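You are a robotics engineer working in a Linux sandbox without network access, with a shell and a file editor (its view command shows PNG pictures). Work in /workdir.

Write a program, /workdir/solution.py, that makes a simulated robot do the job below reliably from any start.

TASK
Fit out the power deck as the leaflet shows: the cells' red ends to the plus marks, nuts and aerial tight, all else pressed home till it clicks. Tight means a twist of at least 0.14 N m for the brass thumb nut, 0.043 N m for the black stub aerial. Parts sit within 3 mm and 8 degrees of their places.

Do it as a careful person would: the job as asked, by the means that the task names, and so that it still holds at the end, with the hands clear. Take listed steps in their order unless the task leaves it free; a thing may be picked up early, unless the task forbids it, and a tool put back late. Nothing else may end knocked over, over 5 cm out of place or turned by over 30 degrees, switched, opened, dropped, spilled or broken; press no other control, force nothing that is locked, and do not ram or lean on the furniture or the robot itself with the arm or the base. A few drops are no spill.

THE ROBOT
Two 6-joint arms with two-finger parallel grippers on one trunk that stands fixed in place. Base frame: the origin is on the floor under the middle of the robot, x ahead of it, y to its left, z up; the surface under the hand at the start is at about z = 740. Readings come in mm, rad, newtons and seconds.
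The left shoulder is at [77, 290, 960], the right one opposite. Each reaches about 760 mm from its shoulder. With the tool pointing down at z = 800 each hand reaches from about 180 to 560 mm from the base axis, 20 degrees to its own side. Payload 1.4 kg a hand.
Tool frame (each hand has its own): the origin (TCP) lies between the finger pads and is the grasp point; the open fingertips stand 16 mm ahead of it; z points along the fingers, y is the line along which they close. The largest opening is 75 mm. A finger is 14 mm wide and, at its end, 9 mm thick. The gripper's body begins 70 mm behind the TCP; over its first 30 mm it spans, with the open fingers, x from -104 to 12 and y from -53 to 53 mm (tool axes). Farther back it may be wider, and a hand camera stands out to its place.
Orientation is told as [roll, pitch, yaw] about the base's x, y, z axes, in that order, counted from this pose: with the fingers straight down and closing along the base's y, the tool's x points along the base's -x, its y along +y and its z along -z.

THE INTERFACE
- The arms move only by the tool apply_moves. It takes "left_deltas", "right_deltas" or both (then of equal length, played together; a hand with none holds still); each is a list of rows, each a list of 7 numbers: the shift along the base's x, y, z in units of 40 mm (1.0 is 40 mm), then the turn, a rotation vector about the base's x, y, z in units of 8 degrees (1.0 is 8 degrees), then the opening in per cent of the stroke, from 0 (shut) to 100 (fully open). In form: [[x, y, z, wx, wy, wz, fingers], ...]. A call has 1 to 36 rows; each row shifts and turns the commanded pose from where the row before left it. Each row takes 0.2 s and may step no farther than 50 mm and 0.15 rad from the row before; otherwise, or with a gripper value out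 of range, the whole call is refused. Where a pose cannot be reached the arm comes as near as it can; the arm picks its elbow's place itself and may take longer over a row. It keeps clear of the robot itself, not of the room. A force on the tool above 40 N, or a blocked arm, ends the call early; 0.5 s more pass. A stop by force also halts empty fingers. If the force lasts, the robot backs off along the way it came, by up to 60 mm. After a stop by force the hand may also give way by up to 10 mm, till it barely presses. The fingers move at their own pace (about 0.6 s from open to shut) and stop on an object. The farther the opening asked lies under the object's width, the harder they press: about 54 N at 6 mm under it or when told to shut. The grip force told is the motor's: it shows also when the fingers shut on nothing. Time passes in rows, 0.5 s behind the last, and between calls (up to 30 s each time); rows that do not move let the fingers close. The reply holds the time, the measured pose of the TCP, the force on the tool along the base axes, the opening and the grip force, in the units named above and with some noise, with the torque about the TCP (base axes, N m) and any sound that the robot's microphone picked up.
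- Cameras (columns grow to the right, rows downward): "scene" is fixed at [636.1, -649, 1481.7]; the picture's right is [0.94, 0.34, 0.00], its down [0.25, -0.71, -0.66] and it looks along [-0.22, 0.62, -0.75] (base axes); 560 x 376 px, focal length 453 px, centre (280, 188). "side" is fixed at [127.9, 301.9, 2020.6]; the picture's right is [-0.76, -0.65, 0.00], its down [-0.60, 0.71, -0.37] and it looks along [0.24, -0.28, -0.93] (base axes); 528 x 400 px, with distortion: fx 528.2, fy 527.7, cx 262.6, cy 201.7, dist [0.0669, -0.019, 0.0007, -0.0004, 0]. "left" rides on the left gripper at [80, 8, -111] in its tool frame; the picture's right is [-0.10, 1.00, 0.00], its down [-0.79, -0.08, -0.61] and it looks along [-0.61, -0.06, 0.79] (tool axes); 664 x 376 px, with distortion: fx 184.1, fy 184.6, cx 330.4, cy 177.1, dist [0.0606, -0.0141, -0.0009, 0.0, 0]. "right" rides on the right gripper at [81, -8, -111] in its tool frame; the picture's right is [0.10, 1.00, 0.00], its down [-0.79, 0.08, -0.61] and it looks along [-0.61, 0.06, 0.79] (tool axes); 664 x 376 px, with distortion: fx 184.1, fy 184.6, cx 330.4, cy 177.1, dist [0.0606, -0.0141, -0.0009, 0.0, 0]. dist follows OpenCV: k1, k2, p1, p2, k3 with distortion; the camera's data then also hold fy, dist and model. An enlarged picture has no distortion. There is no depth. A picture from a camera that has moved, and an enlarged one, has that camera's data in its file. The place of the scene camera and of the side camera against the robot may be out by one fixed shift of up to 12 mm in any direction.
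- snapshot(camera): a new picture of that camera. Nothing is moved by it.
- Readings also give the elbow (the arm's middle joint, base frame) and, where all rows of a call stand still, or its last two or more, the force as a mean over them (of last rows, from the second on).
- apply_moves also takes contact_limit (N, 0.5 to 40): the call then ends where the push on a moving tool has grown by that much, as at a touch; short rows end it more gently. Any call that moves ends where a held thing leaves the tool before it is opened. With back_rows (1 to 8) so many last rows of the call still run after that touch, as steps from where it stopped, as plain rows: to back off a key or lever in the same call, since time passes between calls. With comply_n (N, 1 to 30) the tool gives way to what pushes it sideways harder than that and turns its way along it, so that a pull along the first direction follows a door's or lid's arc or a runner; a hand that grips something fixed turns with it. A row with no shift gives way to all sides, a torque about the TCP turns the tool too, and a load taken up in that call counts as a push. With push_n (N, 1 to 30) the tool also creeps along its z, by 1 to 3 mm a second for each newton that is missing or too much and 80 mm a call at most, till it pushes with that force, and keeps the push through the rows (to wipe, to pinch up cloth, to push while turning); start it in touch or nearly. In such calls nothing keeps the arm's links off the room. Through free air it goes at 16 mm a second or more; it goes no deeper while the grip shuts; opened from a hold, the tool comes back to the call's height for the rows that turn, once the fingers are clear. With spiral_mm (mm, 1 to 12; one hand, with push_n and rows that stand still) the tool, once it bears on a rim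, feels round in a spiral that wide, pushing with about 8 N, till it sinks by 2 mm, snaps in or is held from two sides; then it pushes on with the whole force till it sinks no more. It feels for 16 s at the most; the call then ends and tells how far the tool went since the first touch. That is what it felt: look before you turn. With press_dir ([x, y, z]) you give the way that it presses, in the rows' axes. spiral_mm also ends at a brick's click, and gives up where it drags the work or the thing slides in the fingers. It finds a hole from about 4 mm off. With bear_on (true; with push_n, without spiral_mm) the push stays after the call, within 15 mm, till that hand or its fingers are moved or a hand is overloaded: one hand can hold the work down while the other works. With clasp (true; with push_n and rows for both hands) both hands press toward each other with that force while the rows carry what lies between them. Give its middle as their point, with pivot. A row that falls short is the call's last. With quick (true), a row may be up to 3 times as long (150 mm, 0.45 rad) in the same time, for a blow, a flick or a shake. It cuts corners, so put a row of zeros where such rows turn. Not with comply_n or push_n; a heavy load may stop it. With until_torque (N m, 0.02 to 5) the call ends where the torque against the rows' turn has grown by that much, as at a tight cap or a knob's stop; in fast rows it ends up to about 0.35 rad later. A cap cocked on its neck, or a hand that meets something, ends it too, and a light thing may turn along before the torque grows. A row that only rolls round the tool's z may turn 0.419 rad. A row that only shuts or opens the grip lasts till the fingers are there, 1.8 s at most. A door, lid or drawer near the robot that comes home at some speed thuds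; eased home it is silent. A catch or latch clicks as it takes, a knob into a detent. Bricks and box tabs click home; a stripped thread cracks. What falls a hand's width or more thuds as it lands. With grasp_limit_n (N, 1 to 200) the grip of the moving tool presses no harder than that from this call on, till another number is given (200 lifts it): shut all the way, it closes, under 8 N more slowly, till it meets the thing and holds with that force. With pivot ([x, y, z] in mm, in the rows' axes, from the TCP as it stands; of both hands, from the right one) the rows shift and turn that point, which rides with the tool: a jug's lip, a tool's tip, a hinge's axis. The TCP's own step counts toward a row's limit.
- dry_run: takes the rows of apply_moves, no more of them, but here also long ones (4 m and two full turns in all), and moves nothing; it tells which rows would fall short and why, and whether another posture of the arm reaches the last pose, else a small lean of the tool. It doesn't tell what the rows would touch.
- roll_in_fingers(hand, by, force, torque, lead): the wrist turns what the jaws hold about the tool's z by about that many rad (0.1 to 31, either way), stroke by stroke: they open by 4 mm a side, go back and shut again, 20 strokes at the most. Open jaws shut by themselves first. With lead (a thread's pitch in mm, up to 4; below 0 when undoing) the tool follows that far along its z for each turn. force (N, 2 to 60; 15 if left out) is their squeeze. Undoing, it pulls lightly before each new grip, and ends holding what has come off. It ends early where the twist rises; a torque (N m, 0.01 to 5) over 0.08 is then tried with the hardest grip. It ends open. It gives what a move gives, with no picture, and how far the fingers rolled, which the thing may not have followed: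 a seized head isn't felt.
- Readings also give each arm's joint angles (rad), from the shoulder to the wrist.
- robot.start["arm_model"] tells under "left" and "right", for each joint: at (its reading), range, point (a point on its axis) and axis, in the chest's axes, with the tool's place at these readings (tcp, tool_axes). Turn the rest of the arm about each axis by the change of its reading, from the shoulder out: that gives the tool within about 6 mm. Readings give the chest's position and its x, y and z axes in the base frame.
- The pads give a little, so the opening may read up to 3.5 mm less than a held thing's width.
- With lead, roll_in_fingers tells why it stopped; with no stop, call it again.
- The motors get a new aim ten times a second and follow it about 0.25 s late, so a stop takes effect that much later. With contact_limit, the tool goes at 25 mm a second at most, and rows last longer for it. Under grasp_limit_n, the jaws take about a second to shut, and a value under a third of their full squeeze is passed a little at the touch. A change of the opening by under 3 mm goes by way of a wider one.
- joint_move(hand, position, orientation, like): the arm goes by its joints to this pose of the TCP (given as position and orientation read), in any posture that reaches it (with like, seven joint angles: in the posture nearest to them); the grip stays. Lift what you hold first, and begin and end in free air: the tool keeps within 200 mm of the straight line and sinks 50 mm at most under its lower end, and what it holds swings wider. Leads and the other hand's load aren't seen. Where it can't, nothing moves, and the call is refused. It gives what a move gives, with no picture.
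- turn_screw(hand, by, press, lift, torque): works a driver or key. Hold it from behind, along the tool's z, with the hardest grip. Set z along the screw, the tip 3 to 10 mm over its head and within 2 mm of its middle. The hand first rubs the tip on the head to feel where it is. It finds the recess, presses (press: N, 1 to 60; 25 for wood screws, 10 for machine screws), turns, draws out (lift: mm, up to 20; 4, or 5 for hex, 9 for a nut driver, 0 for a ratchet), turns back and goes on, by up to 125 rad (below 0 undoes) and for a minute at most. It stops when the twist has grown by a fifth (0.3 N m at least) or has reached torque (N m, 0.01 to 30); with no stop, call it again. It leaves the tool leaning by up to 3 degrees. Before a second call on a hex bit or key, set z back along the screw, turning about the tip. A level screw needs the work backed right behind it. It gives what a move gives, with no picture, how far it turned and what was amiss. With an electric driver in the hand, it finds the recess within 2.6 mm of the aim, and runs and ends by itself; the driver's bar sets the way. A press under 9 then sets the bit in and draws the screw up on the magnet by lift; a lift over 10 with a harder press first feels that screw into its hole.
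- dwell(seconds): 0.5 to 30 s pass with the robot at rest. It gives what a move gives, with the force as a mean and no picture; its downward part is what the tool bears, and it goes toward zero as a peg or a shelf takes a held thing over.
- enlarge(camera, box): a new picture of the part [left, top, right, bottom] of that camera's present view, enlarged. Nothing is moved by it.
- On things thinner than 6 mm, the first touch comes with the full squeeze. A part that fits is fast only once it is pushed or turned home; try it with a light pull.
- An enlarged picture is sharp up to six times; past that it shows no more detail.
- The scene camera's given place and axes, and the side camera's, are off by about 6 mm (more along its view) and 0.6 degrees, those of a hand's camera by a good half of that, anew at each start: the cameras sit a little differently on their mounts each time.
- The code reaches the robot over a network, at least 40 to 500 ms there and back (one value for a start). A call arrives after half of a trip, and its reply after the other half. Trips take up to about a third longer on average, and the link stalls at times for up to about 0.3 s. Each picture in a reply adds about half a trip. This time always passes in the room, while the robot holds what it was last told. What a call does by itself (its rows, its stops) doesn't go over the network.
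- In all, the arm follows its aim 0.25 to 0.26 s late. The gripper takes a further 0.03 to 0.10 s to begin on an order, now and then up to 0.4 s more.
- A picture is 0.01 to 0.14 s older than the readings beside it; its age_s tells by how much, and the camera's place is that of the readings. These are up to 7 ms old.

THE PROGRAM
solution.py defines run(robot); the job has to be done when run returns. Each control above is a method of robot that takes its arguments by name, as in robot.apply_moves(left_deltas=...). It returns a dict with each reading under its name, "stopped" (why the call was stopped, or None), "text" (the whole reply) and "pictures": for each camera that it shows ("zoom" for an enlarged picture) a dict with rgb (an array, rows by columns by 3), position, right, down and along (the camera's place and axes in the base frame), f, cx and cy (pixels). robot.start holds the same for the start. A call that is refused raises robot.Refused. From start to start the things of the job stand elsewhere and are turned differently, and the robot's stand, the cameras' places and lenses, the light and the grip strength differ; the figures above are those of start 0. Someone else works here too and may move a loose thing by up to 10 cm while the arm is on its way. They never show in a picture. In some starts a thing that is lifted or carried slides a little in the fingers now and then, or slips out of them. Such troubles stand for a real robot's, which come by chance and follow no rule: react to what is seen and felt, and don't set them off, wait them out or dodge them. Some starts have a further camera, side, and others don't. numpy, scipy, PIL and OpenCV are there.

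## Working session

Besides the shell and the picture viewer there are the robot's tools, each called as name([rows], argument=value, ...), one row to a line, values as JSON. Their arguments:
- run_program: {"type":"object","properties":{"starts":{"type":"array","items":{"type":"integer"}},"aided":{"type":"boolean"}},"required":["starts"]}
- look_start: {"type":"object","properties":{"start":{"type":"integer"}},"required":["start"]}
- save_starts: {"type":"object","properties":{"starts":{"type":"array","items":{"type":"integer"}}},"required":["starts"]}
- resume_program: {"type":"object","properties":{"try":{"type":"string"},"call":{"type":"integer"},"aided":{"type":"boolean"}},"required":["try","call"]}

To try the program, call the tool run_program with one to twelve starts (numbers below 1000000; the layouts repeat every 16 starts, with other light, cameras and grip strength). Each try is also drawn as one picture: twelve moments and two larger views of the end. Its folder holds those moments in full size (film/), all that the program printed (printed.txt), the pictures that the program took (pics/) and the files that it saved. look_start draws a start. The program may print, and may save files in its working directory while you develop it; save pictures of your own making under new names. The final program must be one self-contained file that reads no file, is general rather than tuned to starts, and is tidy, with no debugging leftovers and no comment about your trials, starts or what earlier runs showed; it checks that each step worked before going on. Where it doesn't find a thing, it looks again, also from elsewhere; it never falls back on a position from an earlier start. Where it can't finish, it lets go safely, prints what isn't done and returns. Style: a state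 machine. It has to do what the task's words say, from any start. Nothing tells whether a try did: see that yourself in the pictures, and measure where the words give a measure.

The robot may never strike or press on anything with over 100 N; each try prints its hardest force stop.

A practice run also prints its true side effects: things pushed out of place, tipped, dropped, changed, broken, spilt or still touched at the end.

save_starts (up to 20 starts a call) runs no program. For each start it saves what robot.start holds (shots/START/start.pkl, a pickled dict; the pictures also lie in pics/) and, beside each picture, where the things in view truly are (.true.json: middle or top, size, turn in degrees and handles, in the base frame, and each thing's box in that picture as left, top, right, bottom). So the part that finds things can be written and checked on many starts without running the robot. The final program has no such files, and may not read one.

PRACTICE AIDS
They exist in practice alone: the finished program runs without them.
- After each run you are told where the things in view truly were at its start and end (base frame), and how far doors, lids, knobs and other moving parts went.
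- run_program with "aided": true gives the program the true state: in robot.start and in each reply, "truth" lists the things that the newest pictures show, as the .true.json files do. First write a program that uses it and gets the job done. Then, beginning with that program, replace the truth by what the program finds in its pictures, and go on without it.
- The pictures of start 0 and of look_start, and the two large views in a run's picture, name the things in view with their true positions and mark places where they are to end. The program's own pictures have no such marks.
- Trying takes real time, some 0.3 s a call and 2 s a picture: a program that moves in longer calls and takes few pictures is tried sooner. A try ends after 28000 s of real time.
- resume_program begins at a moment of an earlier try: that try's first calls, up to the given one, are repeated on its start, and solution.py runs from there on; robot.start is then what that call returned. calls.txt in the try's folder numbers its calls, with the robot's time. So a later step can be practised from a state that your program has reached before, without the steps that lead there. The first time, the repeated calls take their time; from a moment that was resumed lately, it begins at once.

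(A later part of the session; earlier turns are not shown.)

```bash
cd /workdir; cat src/f_arm.py src/i_move.py
```

```text
# ---------------------------------------------------------------------------
# The arms. The motors' readings are some degrees off, so each arm learns its
# own errors from its pictures of the deck; all other code uses true poses.
# ---------------------------------------------------------------------------

class ArmModel:
    """Where the tool and its camera truly are at given joint readings."""

    FOOT, OFFSET, SAG, PLAY, MOUNT = slice(0, 6), slice(6, 12), slice(12, 16), slice(16, 22), slice(22, 28)
    SPREAD = np.r_[25, 25, 12, 1 * DEG, 1 * DEG, 3 * DEG, [2 * DEG] * 6, [1.5 * DEG] * 4,
                   [0.08 * DEG] * 6, 3, 3, 6, [0.35 * DEG] * 3]

    def __init__(self, kinematics, told_mount):
        self.kinematics, self.told_mount = kinematics, told_mount
        self.covariance = np.diag(self.SPREAD ** 2)
        self.sightings, self.barred = [], []
        self.set_errors(np.zeros(len(self.SPREAD)))

    def set_errors(self, errors):
        """From the errors follow `foot`, how the whole arm is displaced, and `mount`, the camera's pose in the tool's frame."""
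        at = pose(self.kinematics.points[0])
        self.errors, self.foot = errors, at @ twist(errors[self.FOOT]) @ inv(at)
        self.mount = self.told_mount @ twist(errors[self.MOUNT])

    def loads(self, q):
        """About what torque the arm's own weight puts on joints 2 to 5."""
        tool, points, axes = self.kinematics.frames(q)
        weights = np.array([1, 1, 0.6, 1]) / 1000
        middles = np.array([(points[1] + points[2]) / 2, (points[2] + points[3]) / 2, points[4], apply(tool, [0, 0, -100])])
        levers = np.array([weights[j - 1:] @ (middles[j - 1:] - points[j]) for j in range(1, 5)])
        return axes[1:5, 1] * levers[:, 0] - axes[1:5, 0] * levers[:, 1]

    def bend(self, q, sense):
        return self.errors[self.OFFSET] + self.errors[self.PLAY] * sense + np.r_[0, self.errors[self.SAG] * self.loads(q), 0]

    def tool(self, q, sense):
        return self.foot @ self.kinematics.forward(q + self.bend(q, sense))

    def joints(self, tool, sense):
        """The readings at which the tool is truly at this pose; None if it is out of reach."""
        true = self.kinematics.inverse(inv(self.foot) @ tool)
        return None if true is None else true - self.bend(true - self.bend(true, sense), sense)

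    def margin(self, tool):
        """How far the nearest joint is from its end at this pose; negative if the arm cannot or could not get there."""
        told = inv(self.foot) @ tool
        true = self.kinematics.inverse(told)
        if true is None or any(norm(tool[:3, 3] - other[:3, 3]) < 20 and apart(tool, other) < 25 for other in self.barred):
            return -1.0
        readings = true - self.errors[self.OFFSET]
        room = self.room_to_body(told)
        if room < 0 or (room < 30 and self.room_to_body(self.kinematics.forward(readings)) < 0):
            return -1.0
        return self.kinematics.margin(readings)

    def room_to_body(self, tool):
        """How far the gripper keeps from the trunk, the arms' feet and the beam under them, which only the camera may pass over."""
        corners = gripper(20).corners
        x, y, z = apply(tool, corners).T
        x, y = x - self.kinematics.foot[0], np.abs(y) - abs(self.kinematics.foot[1])
        beam = np.maximum(x - 105, np.maximum(y - 120, z - np.where(corners[:, 0] > 50, 857, 885)))
        trunk = np.maximum(x - np.where(z > 960, 60, 10), y - 30)
        return min(beam.min(), trunk.min(), np.hypot(x, y).min() - 58)

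    def predict(self, q, sense, where):
        """A thing's pose in the camera's frame and its derivative by the errors; q is None for the tool's own fingers."""
        slopes = np.zeros((6, len(self.SPREAD)))
        if q is None:
            seen = inv(self.mount) @ where
        else:
            tool, points, axes = self.kinematics.frames(q + self.bend(q, sense))
            camera = self.foot @ tool @ self.mount
            seen, points, axes = inv(camera) @ where, apply(self.foot, points), axes @ self.foot[:3, :3].T
            joints = np.vstack([np.cross(axes, where[:3, 3] - points).T, axes.T])
            slopes[:, self.FOOT] = motion_at(where[:3, 3] - points[0])
            slopes[:, self.OFFSET], slopes[:, self.PLAY] = joints, joints * sense
            slopes[:, self.SAG] = joints[:, 1:5] * self.loads(q)
            slopes = np.kron(np.eye(2), camera[:3, :3].T) @ slopes
        slopes[:, self.MOUNT] = motion_at(seen[:3, 3])
        return seen, -slopes

    def learn(self, q, sense, where, seen, covariance):
        """Take in that a thing at `where` showed at `seen`, and solve for the errors again."""
        self.sightings.append((q, sense, where, seen, np.linalg.inv(covariance)))
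        for width in (1e4, 100, 15) if len(self.sightings) < 12 else (15,):
            information, pull = np.diag(self.SPREAD ** -2), -self.errors / self.SPREAD ** 2
            for q, sense, where, seen, weight in self.sightings:
                expected, slopes = self.predict(q, sense, where)
                miss = difference(expected, seen)
                weighted = slopes.T @ weight / (1 + miss @ weight @ miss / width)
                information, pull = information + weighted @ slopes, pull + weighted @ miss
            self.covariance = np.linalg.inv(information)
            self.set_errors(self.errors + self.covariance @ pull)


class Trouble(Exception):
    """An arm did not get where it was sent."""


class Slip(Trouble):
    """A part has left the fingers."""


class Ear:
    """Keeps count of the clicks of parts going home and the pops of parts coming loose, and notes where the last pop was."""

    def __init__(self):
        self.clicks = self.pops = self.last_click = 0
        self.popped_at = None

    def hear(self, sounds, place):
        for sound in sounds.split(', '):
            if sound in ('snap', 'click'):
                self.last_click = self.clicks = self.clicks + 1
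            elif sound == 'pop':
                self.last_click, self.pops, self.popped_at = 0, self.pops + 1, place


class Hand:
    """One arm with its gripper and camera.

    `aim` is the commanded pose, `sense` the side of its play that each joint lies on, and `drift` what the last
    picture showed of an error that the model does not explain.
    """

    STROKE = 75.0
    STIFFNESS = 2.2        # newtons for each mm that the commanded pose lies beyond a touch
    WRIST_STIFFNESS = 10   # N m for each rad
    GIVE = 0.16            # mm for each newton that the arm bends unseen by its motors

    def __init__(self, robot, side, ear):
        self.robot, self.side, self.ear = robot, side, ear
        self.kinematics = Kinematics(robot.start, side)
        self.lens = robot.start['pictures'][side]
        self.q, self.sense, self.drift = np.array(robot.start[side + '_joint angles'])[JOINTS], np.zeros(6), np.zeros(3)
        self.opening, self.balance, self.held = self.STROKE, np.ones(3), None
        self.note(robot.start)
        self.aim = self.reading
        self.model = ArmModel(self.kinematics, inv(self.reading) @ Picture(self.lens).told)

    def note(self, reply, corners=()):
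        """Take in a reply; `corners` are joint readings that the arm has passed on its way."""
        self.time, self.gap, self.squeeze = reply['t'], reply[self.side + '_finger_gap'], reply[self.side + '_grip_force']
        self.force = np.array(reply.get(self.side + '_mean force', reply[self.side + '_contact_force']))
        self.torque = np.array(reply[self.side + '_wrist_torque'])
        self.reading = tool_pose(reply[self.side + '_position'], reply[self.side + '_orientation'])
        now = self.kinematics.inverse(self.reading)
        for q in (*corners, np.array(reply[self.side + '_joint angles'])[JOINTS] if now is None else now):
            self.q, self.sense = q, np.clip(self.sense + (q - self.q) / (0.1 * DEG), -1, 1)

    @property
    def bent(self):
        """The shift by which the arm gives way as it presses down."""
        return -DOWN * self.GIVE * max(0.0, self.force[2] - 1.5)

    @property
    def tool(self):
        return shifted(self.model.tool(self.q, self.sense), self.drift + self.bent)

    @property
    def camera(self):
        return self.tool @ self.model.mount

    @property
    def lag(self):
        """The shift and turn by which the commanded pose lies beyond the readings."""
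        return (difference(self.reading, self.aim).reshape(2, 3) @ self.model.foot[:3, :3].T).ravel()

    @property
    def commanded(self):
        """Where the tool would be if nothing held it back."""
        return moved(shifted(self.tool, -self.bent), self.lag)

    @property
    def twist(self):
        """The torque with which the last joint turns clockwise, reckoned from how far it stays behind."""
        return self.WRIST_STIFFNESS * self.kinematics.axes[5, 2] * (self.q[5] - self.kinematics.inverse(self.aim)[5])

    @property
    def deck_sightings(self):
        return sum(q is not None for q, *_ in self.model.sightings)

    @property
    def home(self):
        """A pose out of the way of the work and of the other arm."""
        side = np.sign(self.kinematics.foot[1])
        return self.model.foot @ pose(self.kinematics.foot + [175, side * 130, 1000], rot_z(side * 0.5) @ TOOL_DOWN)

    def play(self, steps, corners=(), **options):
        """Send steps of the commanded pose, in mm and rad along the axes of the readings."""
        percent = float(np.clip(100 * self.opening / self.STROKE, 0, 100))
        for first in range(0, len(steps), 36):
            batch = steps[first:first + 36]
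            rows = [[*(step[:3] / 40).tolist(), *(step[3:] / (8 * DEG)).tolist(), percent] for step in batch]
            reply = self.robot.apply_moves(**{self.side + '_deltas': rows}, **options)
            self.note(reply, [q for row, q in corners if first <= row < first + 36])
            self.ear.hear(reply.get('heard', ''), self.tool[:3, 3])
            self.aim = functools.reduce(moved, batch, self.aim)
            why = reply['stopped'] or next((key for key in reply if 'out of reach' in key), '')
            if why or 'heard' in reply: log('   said', why[:90], reply.get('heard', ''))  # dev
            if why:
                self.aim = self.reading
            if self.held and self.gap < self.held.width - 5:
                self.held = None
                raise Slip('a part slipped out of the fingers')
            if why and (self.held or 'left the tool' not in why):
                raise Trouble(why)
            if why:
                break

    def joints(self, tool):
        q = self.model.joints(shifted(tool, -self.drift), self.sense)
        if q is None:
            raise Trouble('a pose is out of reach')
        return q

    def follow(self, joints, corners=(), **options):
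        """Play a path given as joint readings, from where the arm is."""
        poses, steps = [self.aim] + [self.kinematics.forward(q) for q in joints], []
        for step in (difference(a, b) for a, b in zip(poses, poses[1:])):
            parts = math.ceil(max(norm(step[:3]) / 49, norm(step[3:]) / 0.148, 0.1))
            steps += [step / parts] * parts
        self.play(steps, corners, **options)

    def line(self, target, pace=10.0, **options):
        """Move straight to a pose, by about `pace` mm a row, easing in and out."""
        start = self.commanded
        way, bend = difference(start, target), np.abs(self.joints(target) - self.joints(start))[:4].max()
        rows = math.ceil(1.2 * max(norm(way[:3]), 100 * norm(way[3:]), 220 * bend, 0.1) / pace)
        self.follow([self.joints(moved(start, way * share)) for share in eased(rows)], **options)

    def path(self, targets):
        """Joint readings, row by row, that lead through these poses and ease in and out at each; and the corners."""
        path, corners = [self.q], []
        for target in targets:
            start, end = path[-1], self.joints(target)
            rows = math.ceil(1.5 * max(self.kinematics.length(start, end), np.abs(end - start)[:3].max() / 0.16)) + 1
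            corners.append((len(path) - 1, start))
            path += [start + (end - start) * share for share in eased(rows)]
        return path[1:], corners

    def swing(self, *targets):
        """Move through free air, by the joints."""
        self.drift = np.zeros(3)
        self.follow(*self.path(targets))
        if not self.near(targets[-1]):
            self.play([np.zeros(6)] * 4)
        if not self.near(targets[-1]):
            self.aim = self.reading
            raise Trouble('the arm fell short')
        self.aim = moved(self.aim, 0.2 * difference(self.aim, self.reading))

    def near(self, target):
        miss = difference(self.tool, target)
        return norm(miss[:3]) < 15 and norm(miss[3:]) < 5 * DEG

    def shift(self, by, **options):
        """Shift the commanded pose, whatever the arm has done so far."""
        self.line(shifted(self.commanded, by), **options)

    def settle(self, target, within=0.5):
        """Move straight to a pose, and make up for what the joints' friction leaves undone."""
        self.line(target)
        for _ in range(2):
            miss = difference(self.tool, target)[:3]
            if norm(miss[:2]) < within and abs(miss[2]) < 2:
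                break
            self.shift(0.5 * miss)

    def advance(self, target, way=DOWN, step=3.0):
        """Go along a line to a pose in short steps, or till the tool meets something. Tells whether it met something."""
        free = np.clip(self.force[2], 1, 3)
        for _ in range(40):
            before = self.tool
            miss = difference(before, target)[:3]
            ahead = miss @ way
            if ahead < 0.6:
                break
            stride = min(step, ahead)
            self.shift(way * stride + 0.4 * (miss - ahead * way))
            held_back = self.lag[:3] @ way > 2.6 and difference(before, self.tool)[:3] @ way < 0.5 * stride + 0.1
            if held_back or self.force[2] > free + 2.8:
                return True
        return False

    def bear(self, force):
        """Lean straight down, on what the tool touches, with about so many newtons."""
        for _ in range(3):
            if abs(force - self.force[2]) > 1.3:
                self.shift(DOWN * np.clip((force - self.force[2]) / self.STIFFNESS, -10, 3))

    def press(self, most):
        """Push down ever harder, up to so many newtons or till something clicks."""
        clicks = self.ear.clicks
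        for _ in range(20):
            if self.ear.clicks > clicks or self.force[2] > most:
                break
            self.shift(DOWN * 2.2)
            log('    push', self.tool[2, 3] - DECK_Z, self.force, self.lag[:3], self.gap)  # dev

    def grip(self, opening, squeeze=200):
        self.opening = opening
        self.play([np.zeros(6)], grasp_limit_n=squeeze)

    def look(self, point, width):
        """An enlarged picture from this hand's camera, centred on a point and about so many mm wide there."""
        lens = self.lens
        matrix = np.array([[lens['f'], 0, lens['cx']], [0, lens.get('fy', lens['f']), lens['cy']], [0, 0, 1]])
        seen = apply(inv(self.camera), [point])
        middle = cv2.projectPoints(seen, np.zeros(3), np.zeros(3), matrix, np.array(lens.get('dist', [0.0] * 5)))[0].ravel()
        size = np.array(lens['rgb'].shape[1::-1])
        half = size / np.clip(size[0] / lens['f'] * norm(seen) / width, 1.2, 6) / 2
        middle = np.clip(middle, half, size - half)
        reply = self.robot.enlarge(camera=self.side, box=[*(middle - half).tolist(), *(middle + half).tolist()])
        return Picture(reply['pictures']['zoom'], self.balance)

    def blockers(self):
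        """What of the hand itself is in its camera's way."""
        return [(hand_in_view(round(self.gap)), inv(self.model.mount), 1.0)]

    def bulk(self):
        """The shape of the hand with what it holds, in the tool's frame."""
        shape = gripper(round(max(self.gap, self.opening)))
        return Shape(shape.solids + [self.held.kind.bounds.placed(self.held.pose)], 50) if self.held else shape

    def sight(self, picture, shape, where, blockers=(), on_tool=False):
        """Match a shape whose true pose is known, and learn the arm's errors from it. Tells whether it matched."""
        q, common = (None, ([0.15, 0.3, 1.0], 0.5)) if on_tool else (self.q, (0.25, 0.08))
        where = where if on_tool else shifted(where, -self.bent)
        guess, slopes = self.model.predict(q, self.sense, where)
        covariance = slopes @ self.model.covariance @ slopes.T + np.linalg.inv(spread(guess, 0.7, 0.2))
        fit = locate(picture, shape, guess, covariance, blockers, good=0.7)
        log('sight', self, fit, guess)  # dev
        if fit.score < (0.55 if apart(guess, fit.pose) < 4 else 0.68) or fit.count < (60 if on_tool else 150):
            return False
        drift = np.diag([0.0 if on_tool else 0.6 ** 2] * 3 + [0] * 3)
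        doubt = fit.doubt(*common) + drift
        self.model.learn(q, self.sense, where, fit.pose, doubt)
        miss = difference(self.model.predict(q, self.sense, where)[0], fit.pose)
        self.drift = -self.camera[:3, :3] @ (drift @ np.linalg.solve(doubt, miss))[:3]
        return True


# ---------------------------------------------------------------------------
# Getting about: safe ways for a hand, and good places to look from
# ---------------------------------------------------------------------------

def lifted(hand, tool, rise, pull):
    """A pose raised and drawn in toward the arm's foot."""
    outward = np.r_[(tool[:3, 3] - hand.model.foot[:3, :3] @ hand.kinematics.foot)[:2], 0]
    return shifted(tool, [0, 0, rise] - unit(outward) * np.clip(norm(outward) - 330, 0, pull))


def room_at(hand, obstacles, shape, tool):
    """How far a hand keeps from everything, the table included."""
    return min(*obstacles.clearance(shape, tool), apply(tool, shape.corners)[:, 2].min() - TABLE_Z)


def closeness(hand, obstacles, shape, way, limit):
    """How much nearer than it should a hand comes to things along a way, summed till that passes a limit."""
    ends, tools = (hand.tool, way[-1]), [hand.model.tool(q, hand.sense) for q in [hand.q, *hand.path(way)[0]]]
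    rooms, total = [room_at(hand, obstacles, shape, tool) for tool in ends], 0.0
    for before, after in zip(tools, tools[1:]):
        length = apart(before, after) / 12
        for share in np.arange(math.ceil(length), 0, -1) / max(1, math.ceil(length)):
            tool = moved(before, difference(before, after) * share)
            wanted = min(15, *(room + 0.3 * apart(tool, end) - 1 for room, end in zip(rooms, ends)))
            room = room_at(hand, obstacles, shape, tool)
            total += (max(0, wanted - room) + 20 * max(0, min(wanted, 3) - room)) * length / math.ceil(length)
        total += 40 * (min(apart(after, end) for end in ends) > 30 and hand.model.margin(after) < 0)
        if total > limit:
            break
    return total


def route(hand, obstacles, target):
    """The poses by way of which a hand best gets to a target: it may rise, draw in, back off or pass its home pose."""
    start, shape, best = hand.tool, hand.bulk(), (math.inf, [target])
    for rise, pull, back, by_home in ((0, 0, 0, 0), (20, 0, 0, 0), (45, 0, 0, 0), (90, 0, 0, 0), (0, 0, 70, 0), (60, 60, 0, 0),
                                      (130, 130, 0, 0), (60, 0, 0, 1), (110, 110, 0, 1)):
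        ends = [lifted(hand, tool @ pose([0, 0, -back]), np.clip(TABLE_Z + 90 + rise - tool[2, 3], 0, rise), pull)
                for tool in (start, target)]
        way = [tool for tool, near in zip(ends, (start, target)) if norm(tool - near) > 5 and hand.model.margin(tool) > 0]
        way[len(way) // 2:len(way) // 2] = [hand.home] * by_home
        best = min(best, (closeness(hand, obstacles, shape, way + [target], best[0]), way + [target]), key=lambda option: option[0])
        if best[0] < 1:
            break
    log('route', hand.side, rise, pull, back, by_home, round(best[0]))  # dev
    return best[1]


def viewpoint(hand, obstacles, point, slant=0.0):
    """The tool's pose for a good look down at a point, and a measure of how coarse that look is."""
    foot, mount, options = hand.kinematics.foot, hand.model.mount, []
    backs = -60, 0, 60, 120, 200, 250, 300, 400
    for back, side, height, dip in itertools.product(backs, (0, -130, 130), (290, 370, 460), (12, 0, 24)):
        outward = unit(np.r_[(point - foot)[:2], 0])
        eye = point - outward * back + np.cross([0, 0, side], outward) + [0, 0, height]
        facing = rot_z(math.atan2(*(eye - foot)[1::-1]))
        ahead, _, below = (point - eye) @ facing
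        turn = facing @ rot_y(-np.clip(math.atan2(ahead, -below) - dip * DEG, -25 * DEG, 50 * DEG)) @ rot_z(slant) @ TOOL_DOWN
        x, _, z = (point - eye) @ turn
        off_middle = abs(math.atan2(-x, z) / DEG - 13)
        if off_middle < 10:
            coarseness = norm(point - eye) ** 2 / height - 1.2 * slant * side + 2 * off_middle
            options.append((coarseness, pose(eye - turn @ mount[:3, 3], turn)))
    for coarseness, tool in sorted(options, key=lambda option: option[0]):
        if hand.model.margin(tool) > 0.08 and room_at(hand, obstacles, gripper(12), tool) > 15:
            return coarseness, tool
    return math.inf, None


def calibration_poses(hand, bench):
    """Safe and varied poses of the tool from which its camera has the deck in view."""
    chance, obstacles, poses = np.random.default_rng(0), bench.obstacles(), []
    corners = apply(bench.deck, [(x, y, 0) for x in (-90, 90) for y in (-40, 40)])
    body = hand.blockers()[0][0]
    for _ in range(6000):
        azimuth, radius, height, tilt, lean, roll = chance.uniform([-1.6, 200, 830, -0.2, -0.45, -1.8], [1.6, 560, 990, 0.8, 0.45, 1.8])
        tool = pose(hand.kinematics.foot, rot_z(azimuth)) @ pose([radius, 0, height], rot_y(-tilt) @ rot_x(lean) @ rot_z(roll) @ TOOL_DOWN)
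        camera = tool @ hand.model.mount
        seen = apply(inv(camera), corners)
        eye = apply(inv(bench.deck), camera[:3, 3])
        if ((np.abs(seen[:, :2]) < seen[:, 2:] * [1.2, 0.8]).all() and norm(eye[:2]) < 1.2 * eye[2] and norm(eye) < 520
                and not body.hides(apply(inv(tool), corners), hand.model.mount[:3, 3], 4).any()
                and hand.model.margin(tool) > 0.15 and room_at(hand, obstacles, gripper(12), shifted(tool, [0, 0, -15])) > 15):
            poses.append(tool)
            if len(poses) == 120:
                break
    return poses


def information_gain(hand, deck, tool):
    """How much a sighting of the deck from this pose would tell of the arm's errors."""
    seen, slopes = hand.model.predict(hand.joints(tool), np.zeros(6), deck)
    far = norm(seen[:3, 3]) / 300
    weight = spread(seen, [0.5 * far, 0.5 * far, 0.8 * far], [0.35 * far, 0.25 * far, 0.15 * far])
    return np.linalg.slogdet(np.eye(6) + weight @ slopes @ hand.model.covariance @ slopes.T)[1]
```

```bash
cd /workdir; cat dev/rp.py dev/ob4.py dev/fake.py dev/show.sh dev/log.py; ls runs | tail -14; ls runs/025_start412; grep -n "observe" runs/025_start412/dbg.txt | head -70
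```

```text
# replay an observation: rp.py run:call ... -> pics/m.png
exec(open('/workdir/dev/st.py').read()); import os
def read_log(run,L={}):
    if run not in L:
        L[run]=[]
        with open(f'/workdir/runs/{run}/log.pkl','rb') as f:
            while True:
                try: L[run].append(pickle.load(f))
                except EOFError: break
    return L[run]
def ready(run,call):
    s=[s for s in states(run) if s[0]<call][-1]; job=_load(None,s[3])[0]; L=read_log(run)
    for n,name,kw,r,dt in L[s[0]+1:call]:
        if name=='apply_moves':
            h=[h for h in job.hands if h.side+'_deltas' in kw][0]; h.note(r)
    h=[h for h in job.hands if h.side==L[call][2]['camera']][0]; p=picture_at(run,call,h.balance); h.look=lambda *a:p
    return job,h,p
if __name__=='__main__':
    ims=[]
    for a in sys.argv[1:]:
        run,call=a.split(':'); job,h,p=ready(run,int(call)); b=job.bench
        v=b.view(h,None,0); post=[(k,q) for k,q in job.postures if b.loose_count(k)]
        ms=[Match(v,t) for t in v.candidates(post)]
        for m in ms: m.rate(v.explained); print('  ',m.thing.kind.name,apply(inv(b.deck),m.thing.middle).round(),'score %.2f agree %.2f like %.2f q %.2f'%(m.fit.score,m.agreement,m.likeness,m.thing.quality),m.fit.count,'support %.0f'%m.fit.support)
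        ims.append(overlay(p,[(m.thing.kind.shape,m.fit.pose) for m in ms if m.thing.quality>.3],None,1))
        ims[-1][v.mat&(np.indices(v.mat.shape).sum(0)%8==0)]=255
    cv2.imwrite('/workdir/pics/m.png',np.vstack([np.hstack((ims+[ims[0]*0])[i:i+2]) for i in range(0,len(ims),2)])[:,:,::-1])
# detection benchmark with View.find: ob4.py prefix every out [wide]
exec(open('/workdir/dev/ob2.py').read().split("def pick")[0])
prefix,every,out=sys.argv[1],int(sys.argv[2]),sys.argv[3]; res=[]; t00=_time.process_time()
for run in sorted(os.path.basename(r) for r in glob.glob(f'/workdir/runs/{prefix}_*')):
    x,y,a=DK[int(run.split('start')[1])%16]; L=read_log(run)
    cs=[int(l.split()[0]) for l in open(f'/workdir/runs/{run}/dbg.txt') if ' observe ' in l]; ch=[s[0] for s in states(run) if s[1]=='choose'][0]
    for call in [c for c in cs if ch<c<800][::every]:
        job,h,p=ready(run,call); b=job.bench; v=b.view(h,None,0); free0=~p.covered(h.blockers()+[(b.assembly,inv(h.camera)@b.deck,1.0)])
        found=v.find([(k,q) for k in (*KINDS,STAND) if b.loose_count(k) for q in ([k.usual]+k.postures[1:]*(len(sys.argv)>4 and k in (DRIVER,RELAY,NUT)))])
        T=b.deck@inv(pose([x,y,749],rot_z(a*DEG))); tr=[(NAMES[t['name']],apply(T,t['centre']),t) for t in L[call][3]['truth'] if t['name'] in NAMES]
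        near=lambda f,K,c: f.kind is K and norm((f.middle-c)[:2])<16+.03*norm(c-b.deck[:3,3])
        def right(f,t):
            if not f.kind.fold or f.kind in FUSES or f.kind is CELL: return f.kind in FUSES or f.pose[2,2]>.9 or f.kind is CELL
            d=(yaw_of(inv(T)@f.pose)/DEG-t['yaw'])%(360/f.kind.fold); return f.pose[2,2]>.9 and min(d,360/f.kind.fold-d)<20
        hit=[(K.name,*max([(round(f.quality,2),right(f,t)) for f in found if near(f,K,c)],default=(0,True))) for K,c,t in tr if (t.get('tilt') or 0)<10+90*(K in FUSES) and v.at(free0,c+np.array([[0,0,0],[20,0,0],[-20,0,0],[0,20,0],[0,-20,0]]),25).all() and b.loose_count(K) and norm(apply(inv(b.deck),c)[:2]/[115,55])>1.2]
        false=[(f.kind.name,round(float(f.quality),2),run,call) for f in found if f.kind is not STAND and f.quality>.5 and not any(near(f,K,c) for K,c,t in tr)]
        res.append((run,call,hit,false))
    read_log.__defaults__[0].clear(); picture_at.__defaults__[1].clear()
import collections; pickle.dump(res,open(out,'wb')); C=collections.Counter
H=[h for r in res for h in r[2]]; F=[f for r in res for f in r[3]]
print(len(res),len(H),'mean %.3f'%np.mean([h[1] for h in H]),'<=.55:',dict(C(h[0] for h in H if h[1]<=.55)),'wrong way',dict(C(h[0] for h in H if not h[2] and h[1]>.4)),'false',[f for f in F if f[1]>.55],'cpu %.0f'%(_time.process_time()-t00))
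print({k:round(float(np.mean([h[1] for h in H if h[0]==k])),2) for k in C(h[0] for h in H)})
# logic test without the simulator: the world is as the program believes it
import sys,os; os.makedirs('/tmp/fake',exist_ok=True)
exec(open('/workdir/dev/st.py').read()); import json,time
LAY={int(k):v for k,v in json.load(open('/workdir/dev/layouts.json')).items()}
DK={n:(380,40,-90) for n in range(16)}; DK.update({0:(380,-60,-90),6:(330,-110,-90),9:(380,-110,-90),12:(346,262,-45),**{k:(330,-10,-90) for k in (3,4,10,11,15)}})
NAMES={'green main board':BOARD,'brass thumb nut':NUT,'teal round cell':CELL,'orange cell clamp':CLAMP,'finned motor driver':DRIVER,'green charger module':CHARGER,'red fuse':RED_FUSE,'blue fuse':BLUE_FUSE,'black relay':RELAY,'grey radio receiver':RECEIVER,'black stub aerial':AERIAL,'yellow arming link':LINK}
OUT=[]
def log(*a):
    if a[0] in ('plan','replan','pivot','TROUBLE','no plan','  span') or os.environ.get('V'): OUT.append(' '.join(str(round(x,1)) if isinstance(x,float) else str(x) for x in a))
class Fake:
    class Refused(Exception): pass
    def __init__(s,n):
        s.start=pickle.load(open(f'/workdir/shots/{n}/start.pkl','rb')); s.r={k:v for k,v in s.start.items() if k!='pictures'}; s.calls=s.rows=0; s.turned=0
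        s.aim={h:tool_pose(s.r[h+'_position'],s.r[h+'_orientation']) for h in ('left','right')}
    def apply_moves(s,grasp_limit_n=None,**kw):
        (k,rows),=kw.items(); h=k[:-7]; hand=[x for x in s.job.hands if x.side==h][0]; job=s.job; s.calls+=1; s.rows+=len(rows); before=s.aim[h]
        for r in rows:
            assert norm(r[:3])*40<=50 and norm(r[3:6])*8*DEG<=.15,r
            s.aim[h]=moved(s.aim[h],np.r_[np.array(r[:3])*40,np.array(r[3:6])*8*DEG])
            if hand.kinematics.inverse(s.aim[h]) is None: OUT.append('UNREACHABLE ROW')
        p=s.aim[h].copy(); low=apply(p,gripper(20).corners)[:,2].min()-TABLE_Z; rep=dict(s.r,stopped=None,text=''); gap=rows[-1][6]*.75
        if hand.held:
            w=p@hand.held.pose; low=min(low,hand.held.kind.lowest(w)-TABLE_Z)
            if job.move.seat is not None and norm((w-job.move.goal)[:2,3])<4: low=min(low,(w-job.move.goal)[2,3]-(4.5 if hand.held.kind is NUT else 2.5)*bool(hand.held.kind.thread))
            if s.state=='gauge': low=min(low,(w-job.move.goal)[2,3])
        if gap==0 and s.state!='push_home': gap=job.move.grasp.width-1
        s.r['t']+=1.2+.2*len(rows)
        push=max(0,-low); p[2,3]+=push*(1-.16*2.2); T=0.04
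        if push>3 and hand.held and hand.held.kind.clicks and not job.clicked and job.move.seat: rep['heard']='snap'
        if s.state=='screw' and rows[-1][6]==0:
            s.turned-=sum(r[5] for r in rows)*8*DEG
            if s.turned>12: T=0.4 if s.turned>17 else .15; p=turned_about(p[:3,3],rot_z(T/10))@p
        elif s.state!='screw': s.turned=0
        s.r.update({h+'_position':p[:3,3].tolist(),h+'_orientation':Rotation.from_matrix(p[:3,:3]@TOOL_DOWN).as_euler('xyz').tolist(),h+'_finger_gap':gap,h+'_contact_force':[0,0,2.2*push],h+'_wrist_torque':[0,0,T]})
        rep.update(s.r); return rep
class V: camera=np.eye(4); blockers=[]
Bench.view=lambda s,hand,*a,**k:V; Bench.observe=Bench.measure_board=lambda *a:None
class Match:
    def __init__(s,view,thing,*a,**k):
        s.thing=Thing(thing.kind,thing.pose); s.agreement=s.score=s.support=.9; s.fit=s
        if JOB[0].move.stroke and JOB[0].move.hand.held : s.support=-apart(thing.pose,JOB[0].move.hand.tool@inv(JOB[0].move.stroke.after))
JOB=[None]
def world(n):
    r=Fake(n); job=JOB[0]=r.job=Job(r); x,y,a=DK[n]; b=job.bench=Bench(pose([x,y,749],rot_z(a*DEG))); L=apply(inv(b.deck),b.places)
    for h in job.hands: h.model.sightings=[(0,)]*(5 if n!=12 or h.side=='left' else 0)
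    b.ceiling[(L[...,1]<280)&(L[...,1]>-140)&(L[...,0]>-310)&(L[...,0]<330)]=0; b.seen[:]=True; b.mat[(L[...,1]<230)&(L[...,1]>-100)&(L[...,0]>-230)&(L[...,0]<260)]=True
    for t in LAY[n]:
        if t['name'] in NAMES:
            K=NAMES[t['name']]; p=pose([*t['centre'][:2],TABLE_Z],rot_z(t['yaw']*DEG))@K.usual.rest
            if K is CELL: p[2,3]+=t['foot_top_z'][0]-740
            b.things.append(Thing(K,p)); b.ceiling[np.linalg.norm((b.places-t['centre'])[...,:2],axis=2)<K.radius+40]=0
    only=os.environ.get('ONLY')
    if only:
        first=min(i for i,s in enumerate(SEATS) if any(w in s.kind.name for w in only.split(',')))
        for s in SEATS[:first]: b.things.remove(b.loose(s.kind)[0]); b.set_fitted(s,b.goal(s))
        Job.empty_seats=property(lambda j:[s for s in SEATS if s not in j.bench.fitted and any(w in s.kind.name for w in only.split(','))])
    job.sought={}; return r,job
def go(r,job):
    state=job.choose
    while state:
        r.state=getattr(state,'__name__','recover')
        try: state=state()
        except Trouble as e: OUT.append('in '+r.state); state=functools.partial(job.recover,e)
def brief():
    import re
    s=' | '.join(OUT); OUT.clear()
    s=re.sub(r'(plan [^|]*) rough',r'RR \1',s)
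    s=re.sub(r'plan (?:\w+ )?(\w{3,4})\w* ([lr])\w+ tilt ([\d.]+) cost ([\d.]+) seat (None)?[^|]*',lambda m:'%s %s%.0f(%s)%s '%(m[1],m[2].upper(),float(m[3]),m[4],'>' if m[5] else ''),s)
    s=re.sub(r'pivot wall \[ *([-\d.]+) +([-\d.]+)[^]]*\] lean ([\d.]+) slant ([-\d.]+) by ([\d.]+)[^|]*',lambda m:'P%.0f,%.0f/%.0f/%.0f '%(float(m[1]),float(m[2]),float(m[3]),float(m[5])),s)
    s=re.sub(r'replan tilt ([\d.]+) cost ([\d.]+) (None)?[^|]*',lambda m:'r%.0f(%s)%s '%(float(m[1]),m[2],'>' if m[3] else ''),s)
    return re.sub(r'  span (\d+) \d+',r's\1',s).replace('| ','')
if __name__=='__main__':
  for n in map(int,sys.argv[1:]):
    r,job=world(n); t=time.time(); go(r,job); print(n,'\n'.join(OUT) if os.environ.get('V') else brief(),'calls',r.calls,'rows',r.rows,'t',round(r.r['t']),job.failure,len(job.empty_seats),'%.0fs'%(time.time()-t),flush=True)
#!/bin/bash
# show.sh run from to [grep -v pattern]
awk -v a=$2 -v b=$3 '$1>=a && $1<=b' /workdir/runs/$1/dbg.txt | grep -v "route.*\[0\]" | grep -Ev "${4:-zzzz}" | sed -E 's/ +/ /g; s/stopped in row ([0-9]+) \((left|right) hand\): the force on the tool changed.*/STOP \1/' | cut -c1-${W:-200}


# ---- development only ----
import pickle as _pickle, time as _time
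np.set_printoptions(precision=2, suppress=True, linewidth=200)
_LOG = None; _R = [None]
def log(*a):
    global _LOG
    if _LOG is None: _LOG = open('dbg.txt', 'w', buffering=1)
    if a and isinstance(a[0], str) and a[0] == 'sight':
        _, h, fit, guess = a; d = difference(guess, fit.pose)
        if fit.count: d = motion_at(fit.pose[:3, :3] @ fit.outline.points.mean(0)) @ d
        a = ('sight', h.side, 'score %.2f' % fit.score, fit.count, d[:3], d[3:] / DEG)
    print(_R[0].n - 1 if _R[0] else '', *[round(x, 2) if isinstance(x, float) else x for x in a], file=_LOG)
def keep(tag, **things):
    with open('keep.pkl', 'ab') as f: _pickle.dump((_R[0].n - 1, tag, things), f)
class Logged:
    def __init__(self, robot):
        self._r = robot; self.Refused = robot.Refused; self.start = robot.start; self.log = []; self.n = 0
        self.f = open('log.pkl', 'wb'); _R[0] = self
        self._put('start', {}, robot.start, 0)
    def _put(self, name, kw, r, dt):
        r2 = dict(r); r2['pictures'] = {c: {k: v for k, v in p.items() if k != 'rgb'} for c, p in r.get('pictures', {}).items()}
        _pickle.dump((self.n, name, kw, r2, dt), self.f); self.f.flush(); self.n += 1
    def __getattr__(self, name):
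        def call(**kw):
            t = _time.time()
            r = getattr(self._r, name)(**kw)
            self._put(name, kw, r, _time.time() - t)
            return r
        return call
024_start364
024_start365
025_start389
025_start410
025_start412
025_start430
025_start447
025_start459
025_start471
025_start484
025_start492
025_start499
025_start503
025_start506
calls.txt
dbg.txt
film
film.png
log.pkl
pics
printed.txt
solution.py
states.pkl
47:54 observe left [ -0. 110.  -9.] [('clamp', 1.0), ('blue fuse', 0.9), ('thumb nut', 0.85), ('cell', 0.85), ('stand', 0.84), ('relay', 0.46), ('receiver', 0.32)]
50:56 observe left [-39.93 127.29  11.53] [('thumb nut', 1.0), ('clamp', 0.92), ('blue fuse', 0.84), ('board', 0.32)]
53:58 observe left [-194.63  193.65    6.33] [('board', 0.84), ('cell', 0.75), ('receiver', 0.36), ('blue fuse', 0.3)]
56:60 observe left [-14.13 198.73  -5.61] [('cell', 0.86), ('blue fuse', 0.84), ('aerial', 0.78)]
59:62 observe left [  20. -110.   -9.] [('relay', 0.34)]
62:64 observe left [-50.9  -94.85   3.4 ] [('receiver', 0.73)]
65:66 observe left [205. -80.  -9.] [('driver', 0.91), ('charger', 0.87), ('driver', 0.86), ('arming link', 0.83)]
68:68 observe left [-205.   60.   -9.] [('thumb nut', 1.0), ('thumb nut', 0.85), ('red fuse', 0.84)]
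71:70 observe left [150. 305.  -9.] [('relay', 0.94)]
74:72 observe left [ 215. -300.   -9.] []
77:74 observe left [395. -40.  -9.] []
80:76 observe left [-125.  410.   -9.] []
83:78 observe left [-165.  -50.   -9.] [('red fuse', 1.0), ('thumb nut', 0.87), ('receiver', 0.76)]
86:80 observe left [ 130. -145.   -9.] [('driver', 0.9), ('charger', 0.87), ('driver', 0.81)]
90:83 observe right [ 390. -260.   -9.] []
94:86 observe left [320. 170.  -9.] [('cell', 0.96), ('arming link', 0.83)]
98:88 observe left [-195.08  193.34    6.38] [('board', 0.82), ('cell', 0.75), ('thumb nut', 0.49), ('blue fuse', 0.46)]
121:116 observe left [-198.63   29.84    0.26] [('thumb nut', 1.0), ('red fuse', 1.0)]
192:235 observe left [-102.53  125.32    0.1 ] [('thumb nut', 0.99), ('blue fuse', 0.84)]
271:375 observe left [296.14 170.45   0.49] [('relay', 0.96), ('arming link', 0.82), ('cell', 0.56)]
280:379 observe left [  0.54 242.03   1.45] [('cell', 0.99), ('aerial', 0.91), ('blue fuse', 0.87)]
289:390 observe left [  0.78 241.23  -0.32] [('cell', 1.0), ('aerial', 0.91), ('blue fuse', 0.9)]
316:427 observe left [299.26 171.58   0.41] [('relay', 0.99), ('cell', 0.94), ('arming link', 0.77)]
325:431 observe left [296.3  169.94   0.46] [('relay', 0.98), ('cell', 0.91)]
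339:451 observe left [-187.75   87.84   10.5 ] [('cell', 0.99), ('receiver', 0.39)]
363:482 observe left [135.87 110.06  -1.87] [('aerial', 0.89), ('driver', 0.81)]
366:484 observe left [135. 110.  -9.] [('aerial', 0.9), ('driver', 0.83), ('clamp', 0.37)]
369:486 observe left [35. 30. -9.] [('driver', 0.92), ('blue fuse', 0.86)]
372:488 observe left [45. 10. -9.] [('charger', 0.93), ('driver', 0.55)]
375:490 observe left [45. 10. -9.] [('driver', 0.94), ('charger', 0.92)]
378:492 observe left [290. 180.  -9.] [('relay', 0.95), ('arming link', 0.85)]
381:494 observe left [ -5. 335.  -9.] [('aerial', 0.9)]
384:496 observe left [330. -95.  -9.] []
387:498 observe left [-130.  210.   -9.] [('blue fuse', 0.45)]
390:500 observe left [ 110. -185.   -9.] [('driver', 0.89), ('charger', 0.85)]
393:502 observe left [-150.   50.   -9.] []
396:504 observe left [ -35. -125.   -9.] [('receiver', 0.84)]
399:506 observe left [-110.  -10.   -9.] [('red fuse', 1.0), ('receiver', 0.71)]
402:508 observe left [-105.    5.   -9.] [('red fuse', 1.0), ('receiver', 0.63)]
406:511 observe right [ 260. -275.   -9.] []
410:514 observe left [-200.  400.   -9.] []
413:516 observe left [-355.  225.   -9.] []
416:518 observe left [-335.  135.   -9.] []
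419:520 observe left [ 250. -150.   -9.] [('driver', 0.9)]
422:522 observe left [ 210. -355.   -9.] []
426:525 observe right [490.  -5.  -9.] [('relay', 0.38), ('relay', 0.37), ('relay', 0.31), ('relay', 0.3)]
431:528 observe left [136.17 110.73  -3.33] [('aerial', 0.88), ('driver', 0.7), ('clamp', 0.35)]
434:530 observe left [135. 110.  -9.] [('arming link', 0.78), ('driver', 0.67), ('blue fuse', 0.65), ('clamp', 0.31)]
437:532 observe left [75.  0. -9.] [('driver', 0.95), ('driver', 0.81)]
440:534 observe left [45. 10. -9.] [('driver', 0.83), ('driver', 0.68)]
443:536 observe left [45. 10. -9.] [('driver', 0.91), ('driver', 0.81)]
446:538 observe left [165. 285.  -9.] [('relay', 0.94), ('aerial', 0.88)]
449:540 observe left [  90. -150.   -9.] []
452:542 observe left [ 325. -105.   -9.] [('driver', 0.93), ('arming link', 0.8)]
455:544 observe left [-105.  270.   -9.] []
458:546 observe left [-155.   40.   -9.] [('red fuse', 0.99)]
461:548 observe left [-80. -95.  -9.] [('red fuse', 0.96), ('receiver', 0.6)]
464:550 observe left [-80. 430.  -9.] []
467:552 observe left [ 250. -180.   -9.] [('driver', 0.91), ('driver', 0.86), ('charger', 0.83)]
470:554 observe left [-105.    5.   -9.] [('red fuse', 1.0)]
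473:556 observe left [405.  30.  -9.] [('arming link', 0.82)]
476:558 observe left [-190.  170.   -9.] []
479:560 observe left [ 150. -315.   -9.] []
482:562 observe left [  45. -250.   -9.] []
485:564 observe left [-355.  270.   -9.] []
489:567 observe right [ 315. -350.   -9.] []
494:570 observe left [137.6  109.01  -2.62] [('arming link', 0.79), ('driver', 0.53), ('clamp', 0.35)]
497:572 observe left [135. 110.  -9.] [('relay', 0.95), ('driver', 0.81), ('driver', 0.68)]
500:574 observe left [35. 30. -9.] [('clamp', 0.67)]
504:576 observe left [135.74 110.58  -2.95] [('relay', 0.95), ('driver', 0.82)]
```

```bash
cd /workdir; export OPENBLAS_NUM_THREADS=1; python3 dev/rp.py 025_start412:363 025_start412:366 025_start412:431 025_start412:387 | head -80; cat dev/st.py | head -40
```

```text
import sys,glob,pickle; sys.path.insert(0,'/workdir/dev')
from data import *
for f in sorted(glob.glob('/workdir/'+__import__('os').environ.get('SRC','src')+'/[a-z]_*.py')): exec(compile(open(f).read(),f,'exec'))
exec(open('/workdir/dev/log.py').read()); exec(open('/workdir/dev/x_run.py').read())
def log(*a):
    if VERBOSE and not (isinstance(a[0],str) and a[0]=='sight'): print(*a)
VERBOSE=True
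def states(run):
    out=[]
    with open(f'/workdir/runs/{run}/states.pkl','rb') as f:
        while True:
            try: out.append(pickle.load(f))
            except EOFError: break
    return out
def job_at(run,call,name=None):
    s=[s for s in states(run) if s[0]<=call and name in (None,s[1])][-1]; print('state',s[:3])
    return _load(None,s[3])[0]
def picture_at(run,n,balance=1.0,P={}):
    if run not in P: P[run]=pictures(run)
    m=dict(P[run][n]['meta']); m['rgb']=rgb(P[run][n]); return Picture(m,balance)
def overlay(p,items,name='/workdir/pics/m.png',scale=1.5):
    im=cv2.resize(p.rgb.clip(0,255).astype(np.uint8),None,fx=scale,fy=scale,interpolation=cv2.INTER_CUBIC)
    for k,(shape,where) in enumerate(items):
        o=Outline(p,shape,where)
        if len(o):
            for x,y in (o.project(where)[1]+.5)*scale: cv2.circle(im,(int(x),int(y)),0,[(255,0,255),(0,255,0),(255,255,0)][k%3],1)
    if name: cv2.imwrite(name,im[:,:,::-1])
    return imTraceback (most recent call last):
  File "/workdir/dev/rp.py", line 21, in <module>
    run,call=a.split(':'); job,h,p=ready(run,int(call)); b=job.bench
                                   ~~~~~^^^^^^^^^^^^^^^
  File "/workdir/dev/rp.py", line 16, in ready
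    h=[h for h in job.hands if h.side==L[call][2]['camera']][0]; p=picture_at(run,call,h.balance); h.look=lambda *a:p
                                       ~~~~~~~~~~^^^^^^^^^^
KeyError: 'camera'
```

View /workdir/pics/m.png

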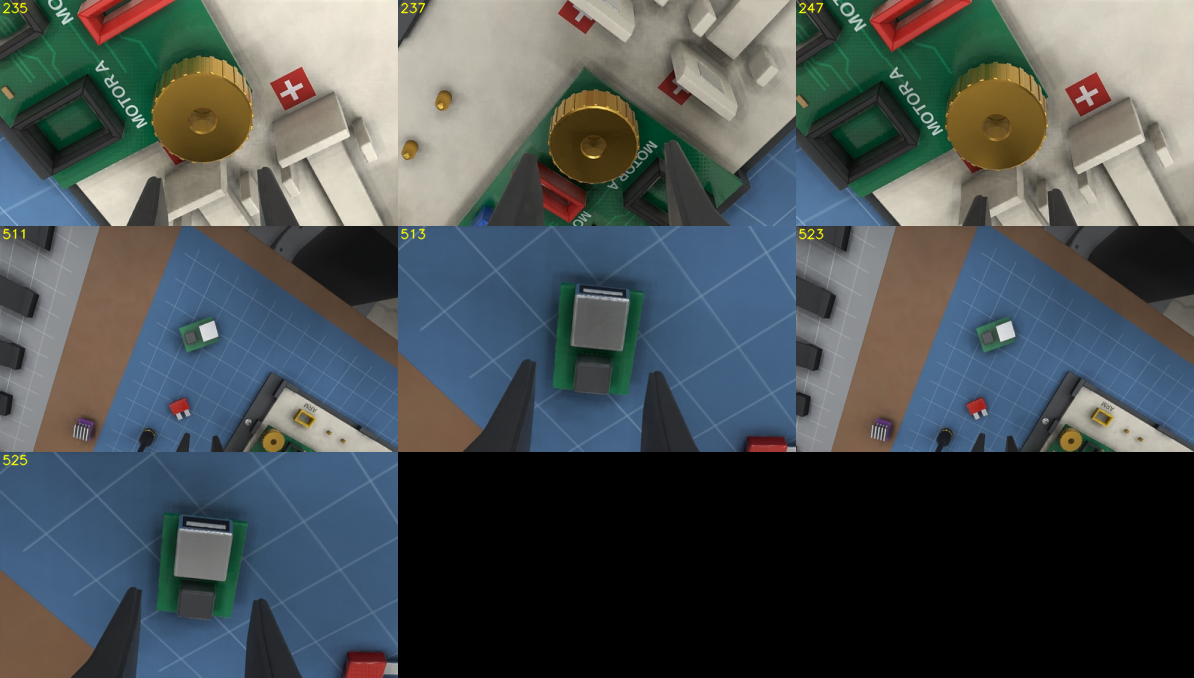

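```bash
cd /workdir; export OPENBLAS_NUM_THREADS=1; python3 dev/rp.py 025_start412:482 025_start412:484 025_start412:528 025_start412:498 | head -80
```

```text
   aerial [ 81. 247.  19.] score 0.93 agree 0.89 like 0.89 q 0.89 306 support 155
   relay [193. 248.   3.] score 0.91 agree 0.87 like 0.83 q 0.83 213 support 89
   arming link [283.  90.   6.] score 0.91 agree 0.82 like 0.71 q 0.71 279 support 91
   relay [353.   0.   5.] score 0.61 agree 0.48 like 0.10 q 0.07 133 support 22
   relay [ 80. 243.   2.] score 0.36 agree 0.22 like 0.17 q 0.16 199 support -6
   receiver [191. 255.  -1.] score 0.62 agree 0.44 like 0.35 q 0.35 343 support 63
   driver [351.  -2.   1.] score 0.53 agree 0.32 like 0.21 q 0.16 412 support 29
   driver [167. -49.   1.] score 0.76 agree 0.54 like 0.25 q 0.25 443 support 77
   driver [188. 245.   3.] score 0.53 agree 0.31 like 0.24 q 0.19 428 support 28
   charger [353.   3.  -3.] score 0.44 agree 0.22 like 0.12 q 0.10 331 support 10
   aerial [194. 244.  24.] score 0.72 agree 0.61 like 0.32 q 0.23 229 support 69
   receiver [367.   1.   4.] score 0.73 agree 0.63 like 0.03 q 0.02 137 support 41
   driver [230.   3.  -4.] score 0.80 agree 0.72 like 0.72 q 0.72 486 support 102
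   clamp [137. 111.  -4.] score 1.00 agree 0.38 like 0.21 q 0.21 407 support 202
   driver [ 79. 241.   2.] score 0.49 agree 0.24 like 0.09 q 0.08 369 support 20
   relay [220.   6.   0.] score 0.81 agree 0.42 like 0.13 q 0.13 157 support 60
   aerial [351.  -1.  22.] score 0.66 agree 0.54 like 0.14 q 0.10 171 support 42
   charger [197. 252.  -2.] score 0.62 agree 0.35 like 0.32 q 0.32 381 support 68
   relay [ 91. 270.   3.] score 0.42 agree 0.15 like 0.03 q 0.03 157 support 3
   driver [ 89. 274.  -1.] score 0.19 agree 0.04 like 0.02 q 0.02 492 support -53
   blue fuse [356.   1.  -6.] score 0.57 agree 0.21 like 0.15 q 0.07 168 support 25
   red fuse [356.   1.  -6.] score 0.57 agree 0.21 like 0.15 q 0.06 168 support 25
   relay [160. -41.   0.] score 0.55 agree 0.21 like 0.08 q 0.08 143 support 20
   receiver [ 73. 136.  -1.] score 0.45 agree 0.15 like 0.15 q 0.06 287 support 14
   receiver [230.   7.   3.] score 0.62 agree 0.29 like 0.06 q 0.06 348 support 64
   aerial [ 80. 247.  19.] score 0.93 agree 0.90 like 0.90 q 0.90 307 support 156
   relay [192. 248.   3.] score 0.89 agree 0.84 like 0.58 q 0.58 190 support 75
   arming link [282.  90.   7.] score 0.90 agree 0.85 like 0.52 q 0.52 236 support 79
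   clamp [137. 111.  -4.] score 1.00 agree 0.65 like 0.37 q 0.37 407 support 202
   relay [ 79. 240.   6.] score 0.61 agree 0.46 like 0.36 q 0.32 193 support 32
   driver [170. -51.  -5.] score 0.83 agree 0.72 like 0.23 q 0.23 430 support 99
   receiver [190. 254.   1.] score 0.53 agree 0.36 like 0.21 q 0.21 297 support 32
   relay [352.   0.   3.] score 0.83 agree 0.76 like 0.06 q 0.05 105 support 41
   driver [187. 245.   2.] score 0.56 agree 0.34 like 0.23 q 0.17 428 support 36
   driver [350.  -1.  -1.] score 0.53 agree 0.30 like 0.11 q 0.10 303 support 25
   driver [ 86. 320.   1.] score 0.37 agree 0.18 like 0.13 q 0.03 414 support -6
   driver [227.   5.   1.] score 0.81 agree 0.73 like 0.73 q 0.73 487 support 105
   aerial [191. 238.  21.] score 0.61 agree 0.47 like 0.23 q 0.13 240 support 49
   receiver [ 94. 316.   1.] score 0.37 agree 0.17 like 0.15 q 0.04 333 support -8
   clamp [127. 323.  -2.] score 0.57 agree 0.21 like 0.08 q 0.02 395 support 52
   charger [196. 249.   2.] score 0.51 agree 0.26 like 0.14 q 0.14 310 support 26
   driver [ 79. 244.  -0.] score 0.56 agree 0.31 like 0.13 q 0.12 422 support 36
   charger [354.  -1.  -0.] score 0.50 agree 0.26 like 0.04 q 0.04 254 support 19
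   relay [ 90. 271.   3.] score 0.43 agree 0.15 like 0.03 q 0.03 157 support 4
   relay [222.   5.   2.] score 0.89 agree 0.49 like 0.22 q 0.22 156 support 71
   receiver [114. 314.   1.] score 0.42 agree 0.19 like 0.18 q 0.05 308 support 4
   driver [ 87. 271.   1.] score 0.23 agree 0.06 like 0.04 q 0.03 469 support -42
   receiver [351.   2.   3.] score 0.78 agree 0.69 like 0.12 q 0.12 191 support 60
   charger [117. 313.   1.] score 0.44 agree 0.16 like 0.10 q 0.02 390 support 11
   receiver [234.   4.   1.] score 0.47 agree 0.20 like 0.05 q 0.05 348 support 20
   receiver [161. -44.  -1.] score 0.52 agree 0.24 like 0.06 q 0.06 246 support 24
   aerial [344.  -1.  22.] score 0.55 agree 0.41 like 0.05 q 0.04 158 support 22
   relay [350.  13.   4.] score 0.63 agree 0.46 like 0.00 q 0.00 86 support 18
   blue fuse [359.  -1.  -6.] score 0.57 agree 0.22 like 0.01 q 0.01 157 support 20
   red fuse [361.  -1.  -7.] score 0.66 agree 0.27 like 0.02 q 0.01 157 support 32
   clamp [108. 140.   4.] score 0.57 agree 0.19 like 0.03 q 0.03 407 support 58
   blue fuse [162. -43.  -6.] score 0.82 agree 0.38 like 0.22 q 0.22 158 support 59
   aerial [ 80. 247.  19.] score 0.92 agree 0.88 like 0.88 q 0.88 305 support 153
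   relay [192. 248.   3.] score 0.91 agree 0.86 like 0.79 q 0.79 213 support 89
   clamp [136. 111.  -4.] score 1.00 agree 0.67 like 0.35 q 0.35 407 support 202
   arming link [282.  90.   7.] score 0.86 agree 0.79 like 0.65 q 0.65 281 support 83
   relay [355.  -1.   4.] score 0.55 agree 0.40 like 0.08 q 0.06 113 support 15
   receiver [191. 254.  -0.] score 0.60 agree 0.42 like 0.32 q 0.32 340 support 57
   relay [ 80. 242.   2.] score 0.43 agree 0.28 like 0.21 q 0.20 199 support 4
   driver [351.   1.   1.] score 0.52 agree 0.33 like 0.14 q 0.12 406 support 25
   driver [167. -50.  -0.] score 0.78 agree 0.61 like 0.22 q 0.22 401 support 73
   driver [188. 245.   2.] score 0.56 agree 0.34 like 0.26 q 0.20 428 support 37
   driver [228.   4.  -0.] score 0.79 agree 0.70 like 0.70 q 0.70 487 support 99
   charger [354.   4.   1.] score 0.71 agree 0.44 like 0.11 q 0.11 271 support 66
   aerial [191. 238.  21.] score 0.58 agree 0.43 like 0.30 q 0.19 259 support 44
   receiver [367.   0.   4.] score 0.80 agree 0.71 like 0.03 q 0.02 132 support 47
   relay [220.   5.   0.] score 0.66 agree 0.28 like 0.08 q 0.08 200 support 42
   charger [197. 252.  -2.] score 0.62 agree 0.34 like 0.31 q 0.31 380 support 67
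   aerial [351.  -1.  23.] score 0.63 agree 0.50 like 0.12 q 0.08 169 support 36
   driver [ 80. 321.   0.] score 0.42 agree 0.17 like 0.10 q 0.03 394 support 3
   relay [ 90. 270.   2.] score 0.40 agree 0.14 like 0.03 q 0.02 157 support 1
   receiver [233.   7.   1.] score 0.56 agree 0.26 like 0.06 q 0.06 348 support 47
   blue fuse [357.   0.  -7.] score 0.61 agree 0.23 like 0.16 q 0.08 168 support 31
   red fuse [357.   0.  -7.] score 0.61 agree 0.23 like 0.16 q 0.08 168 support 31
   receiver [351.  11.   2.] score 0.39 agree 0.23 like 0.05 q 0.05 217 support -2
```

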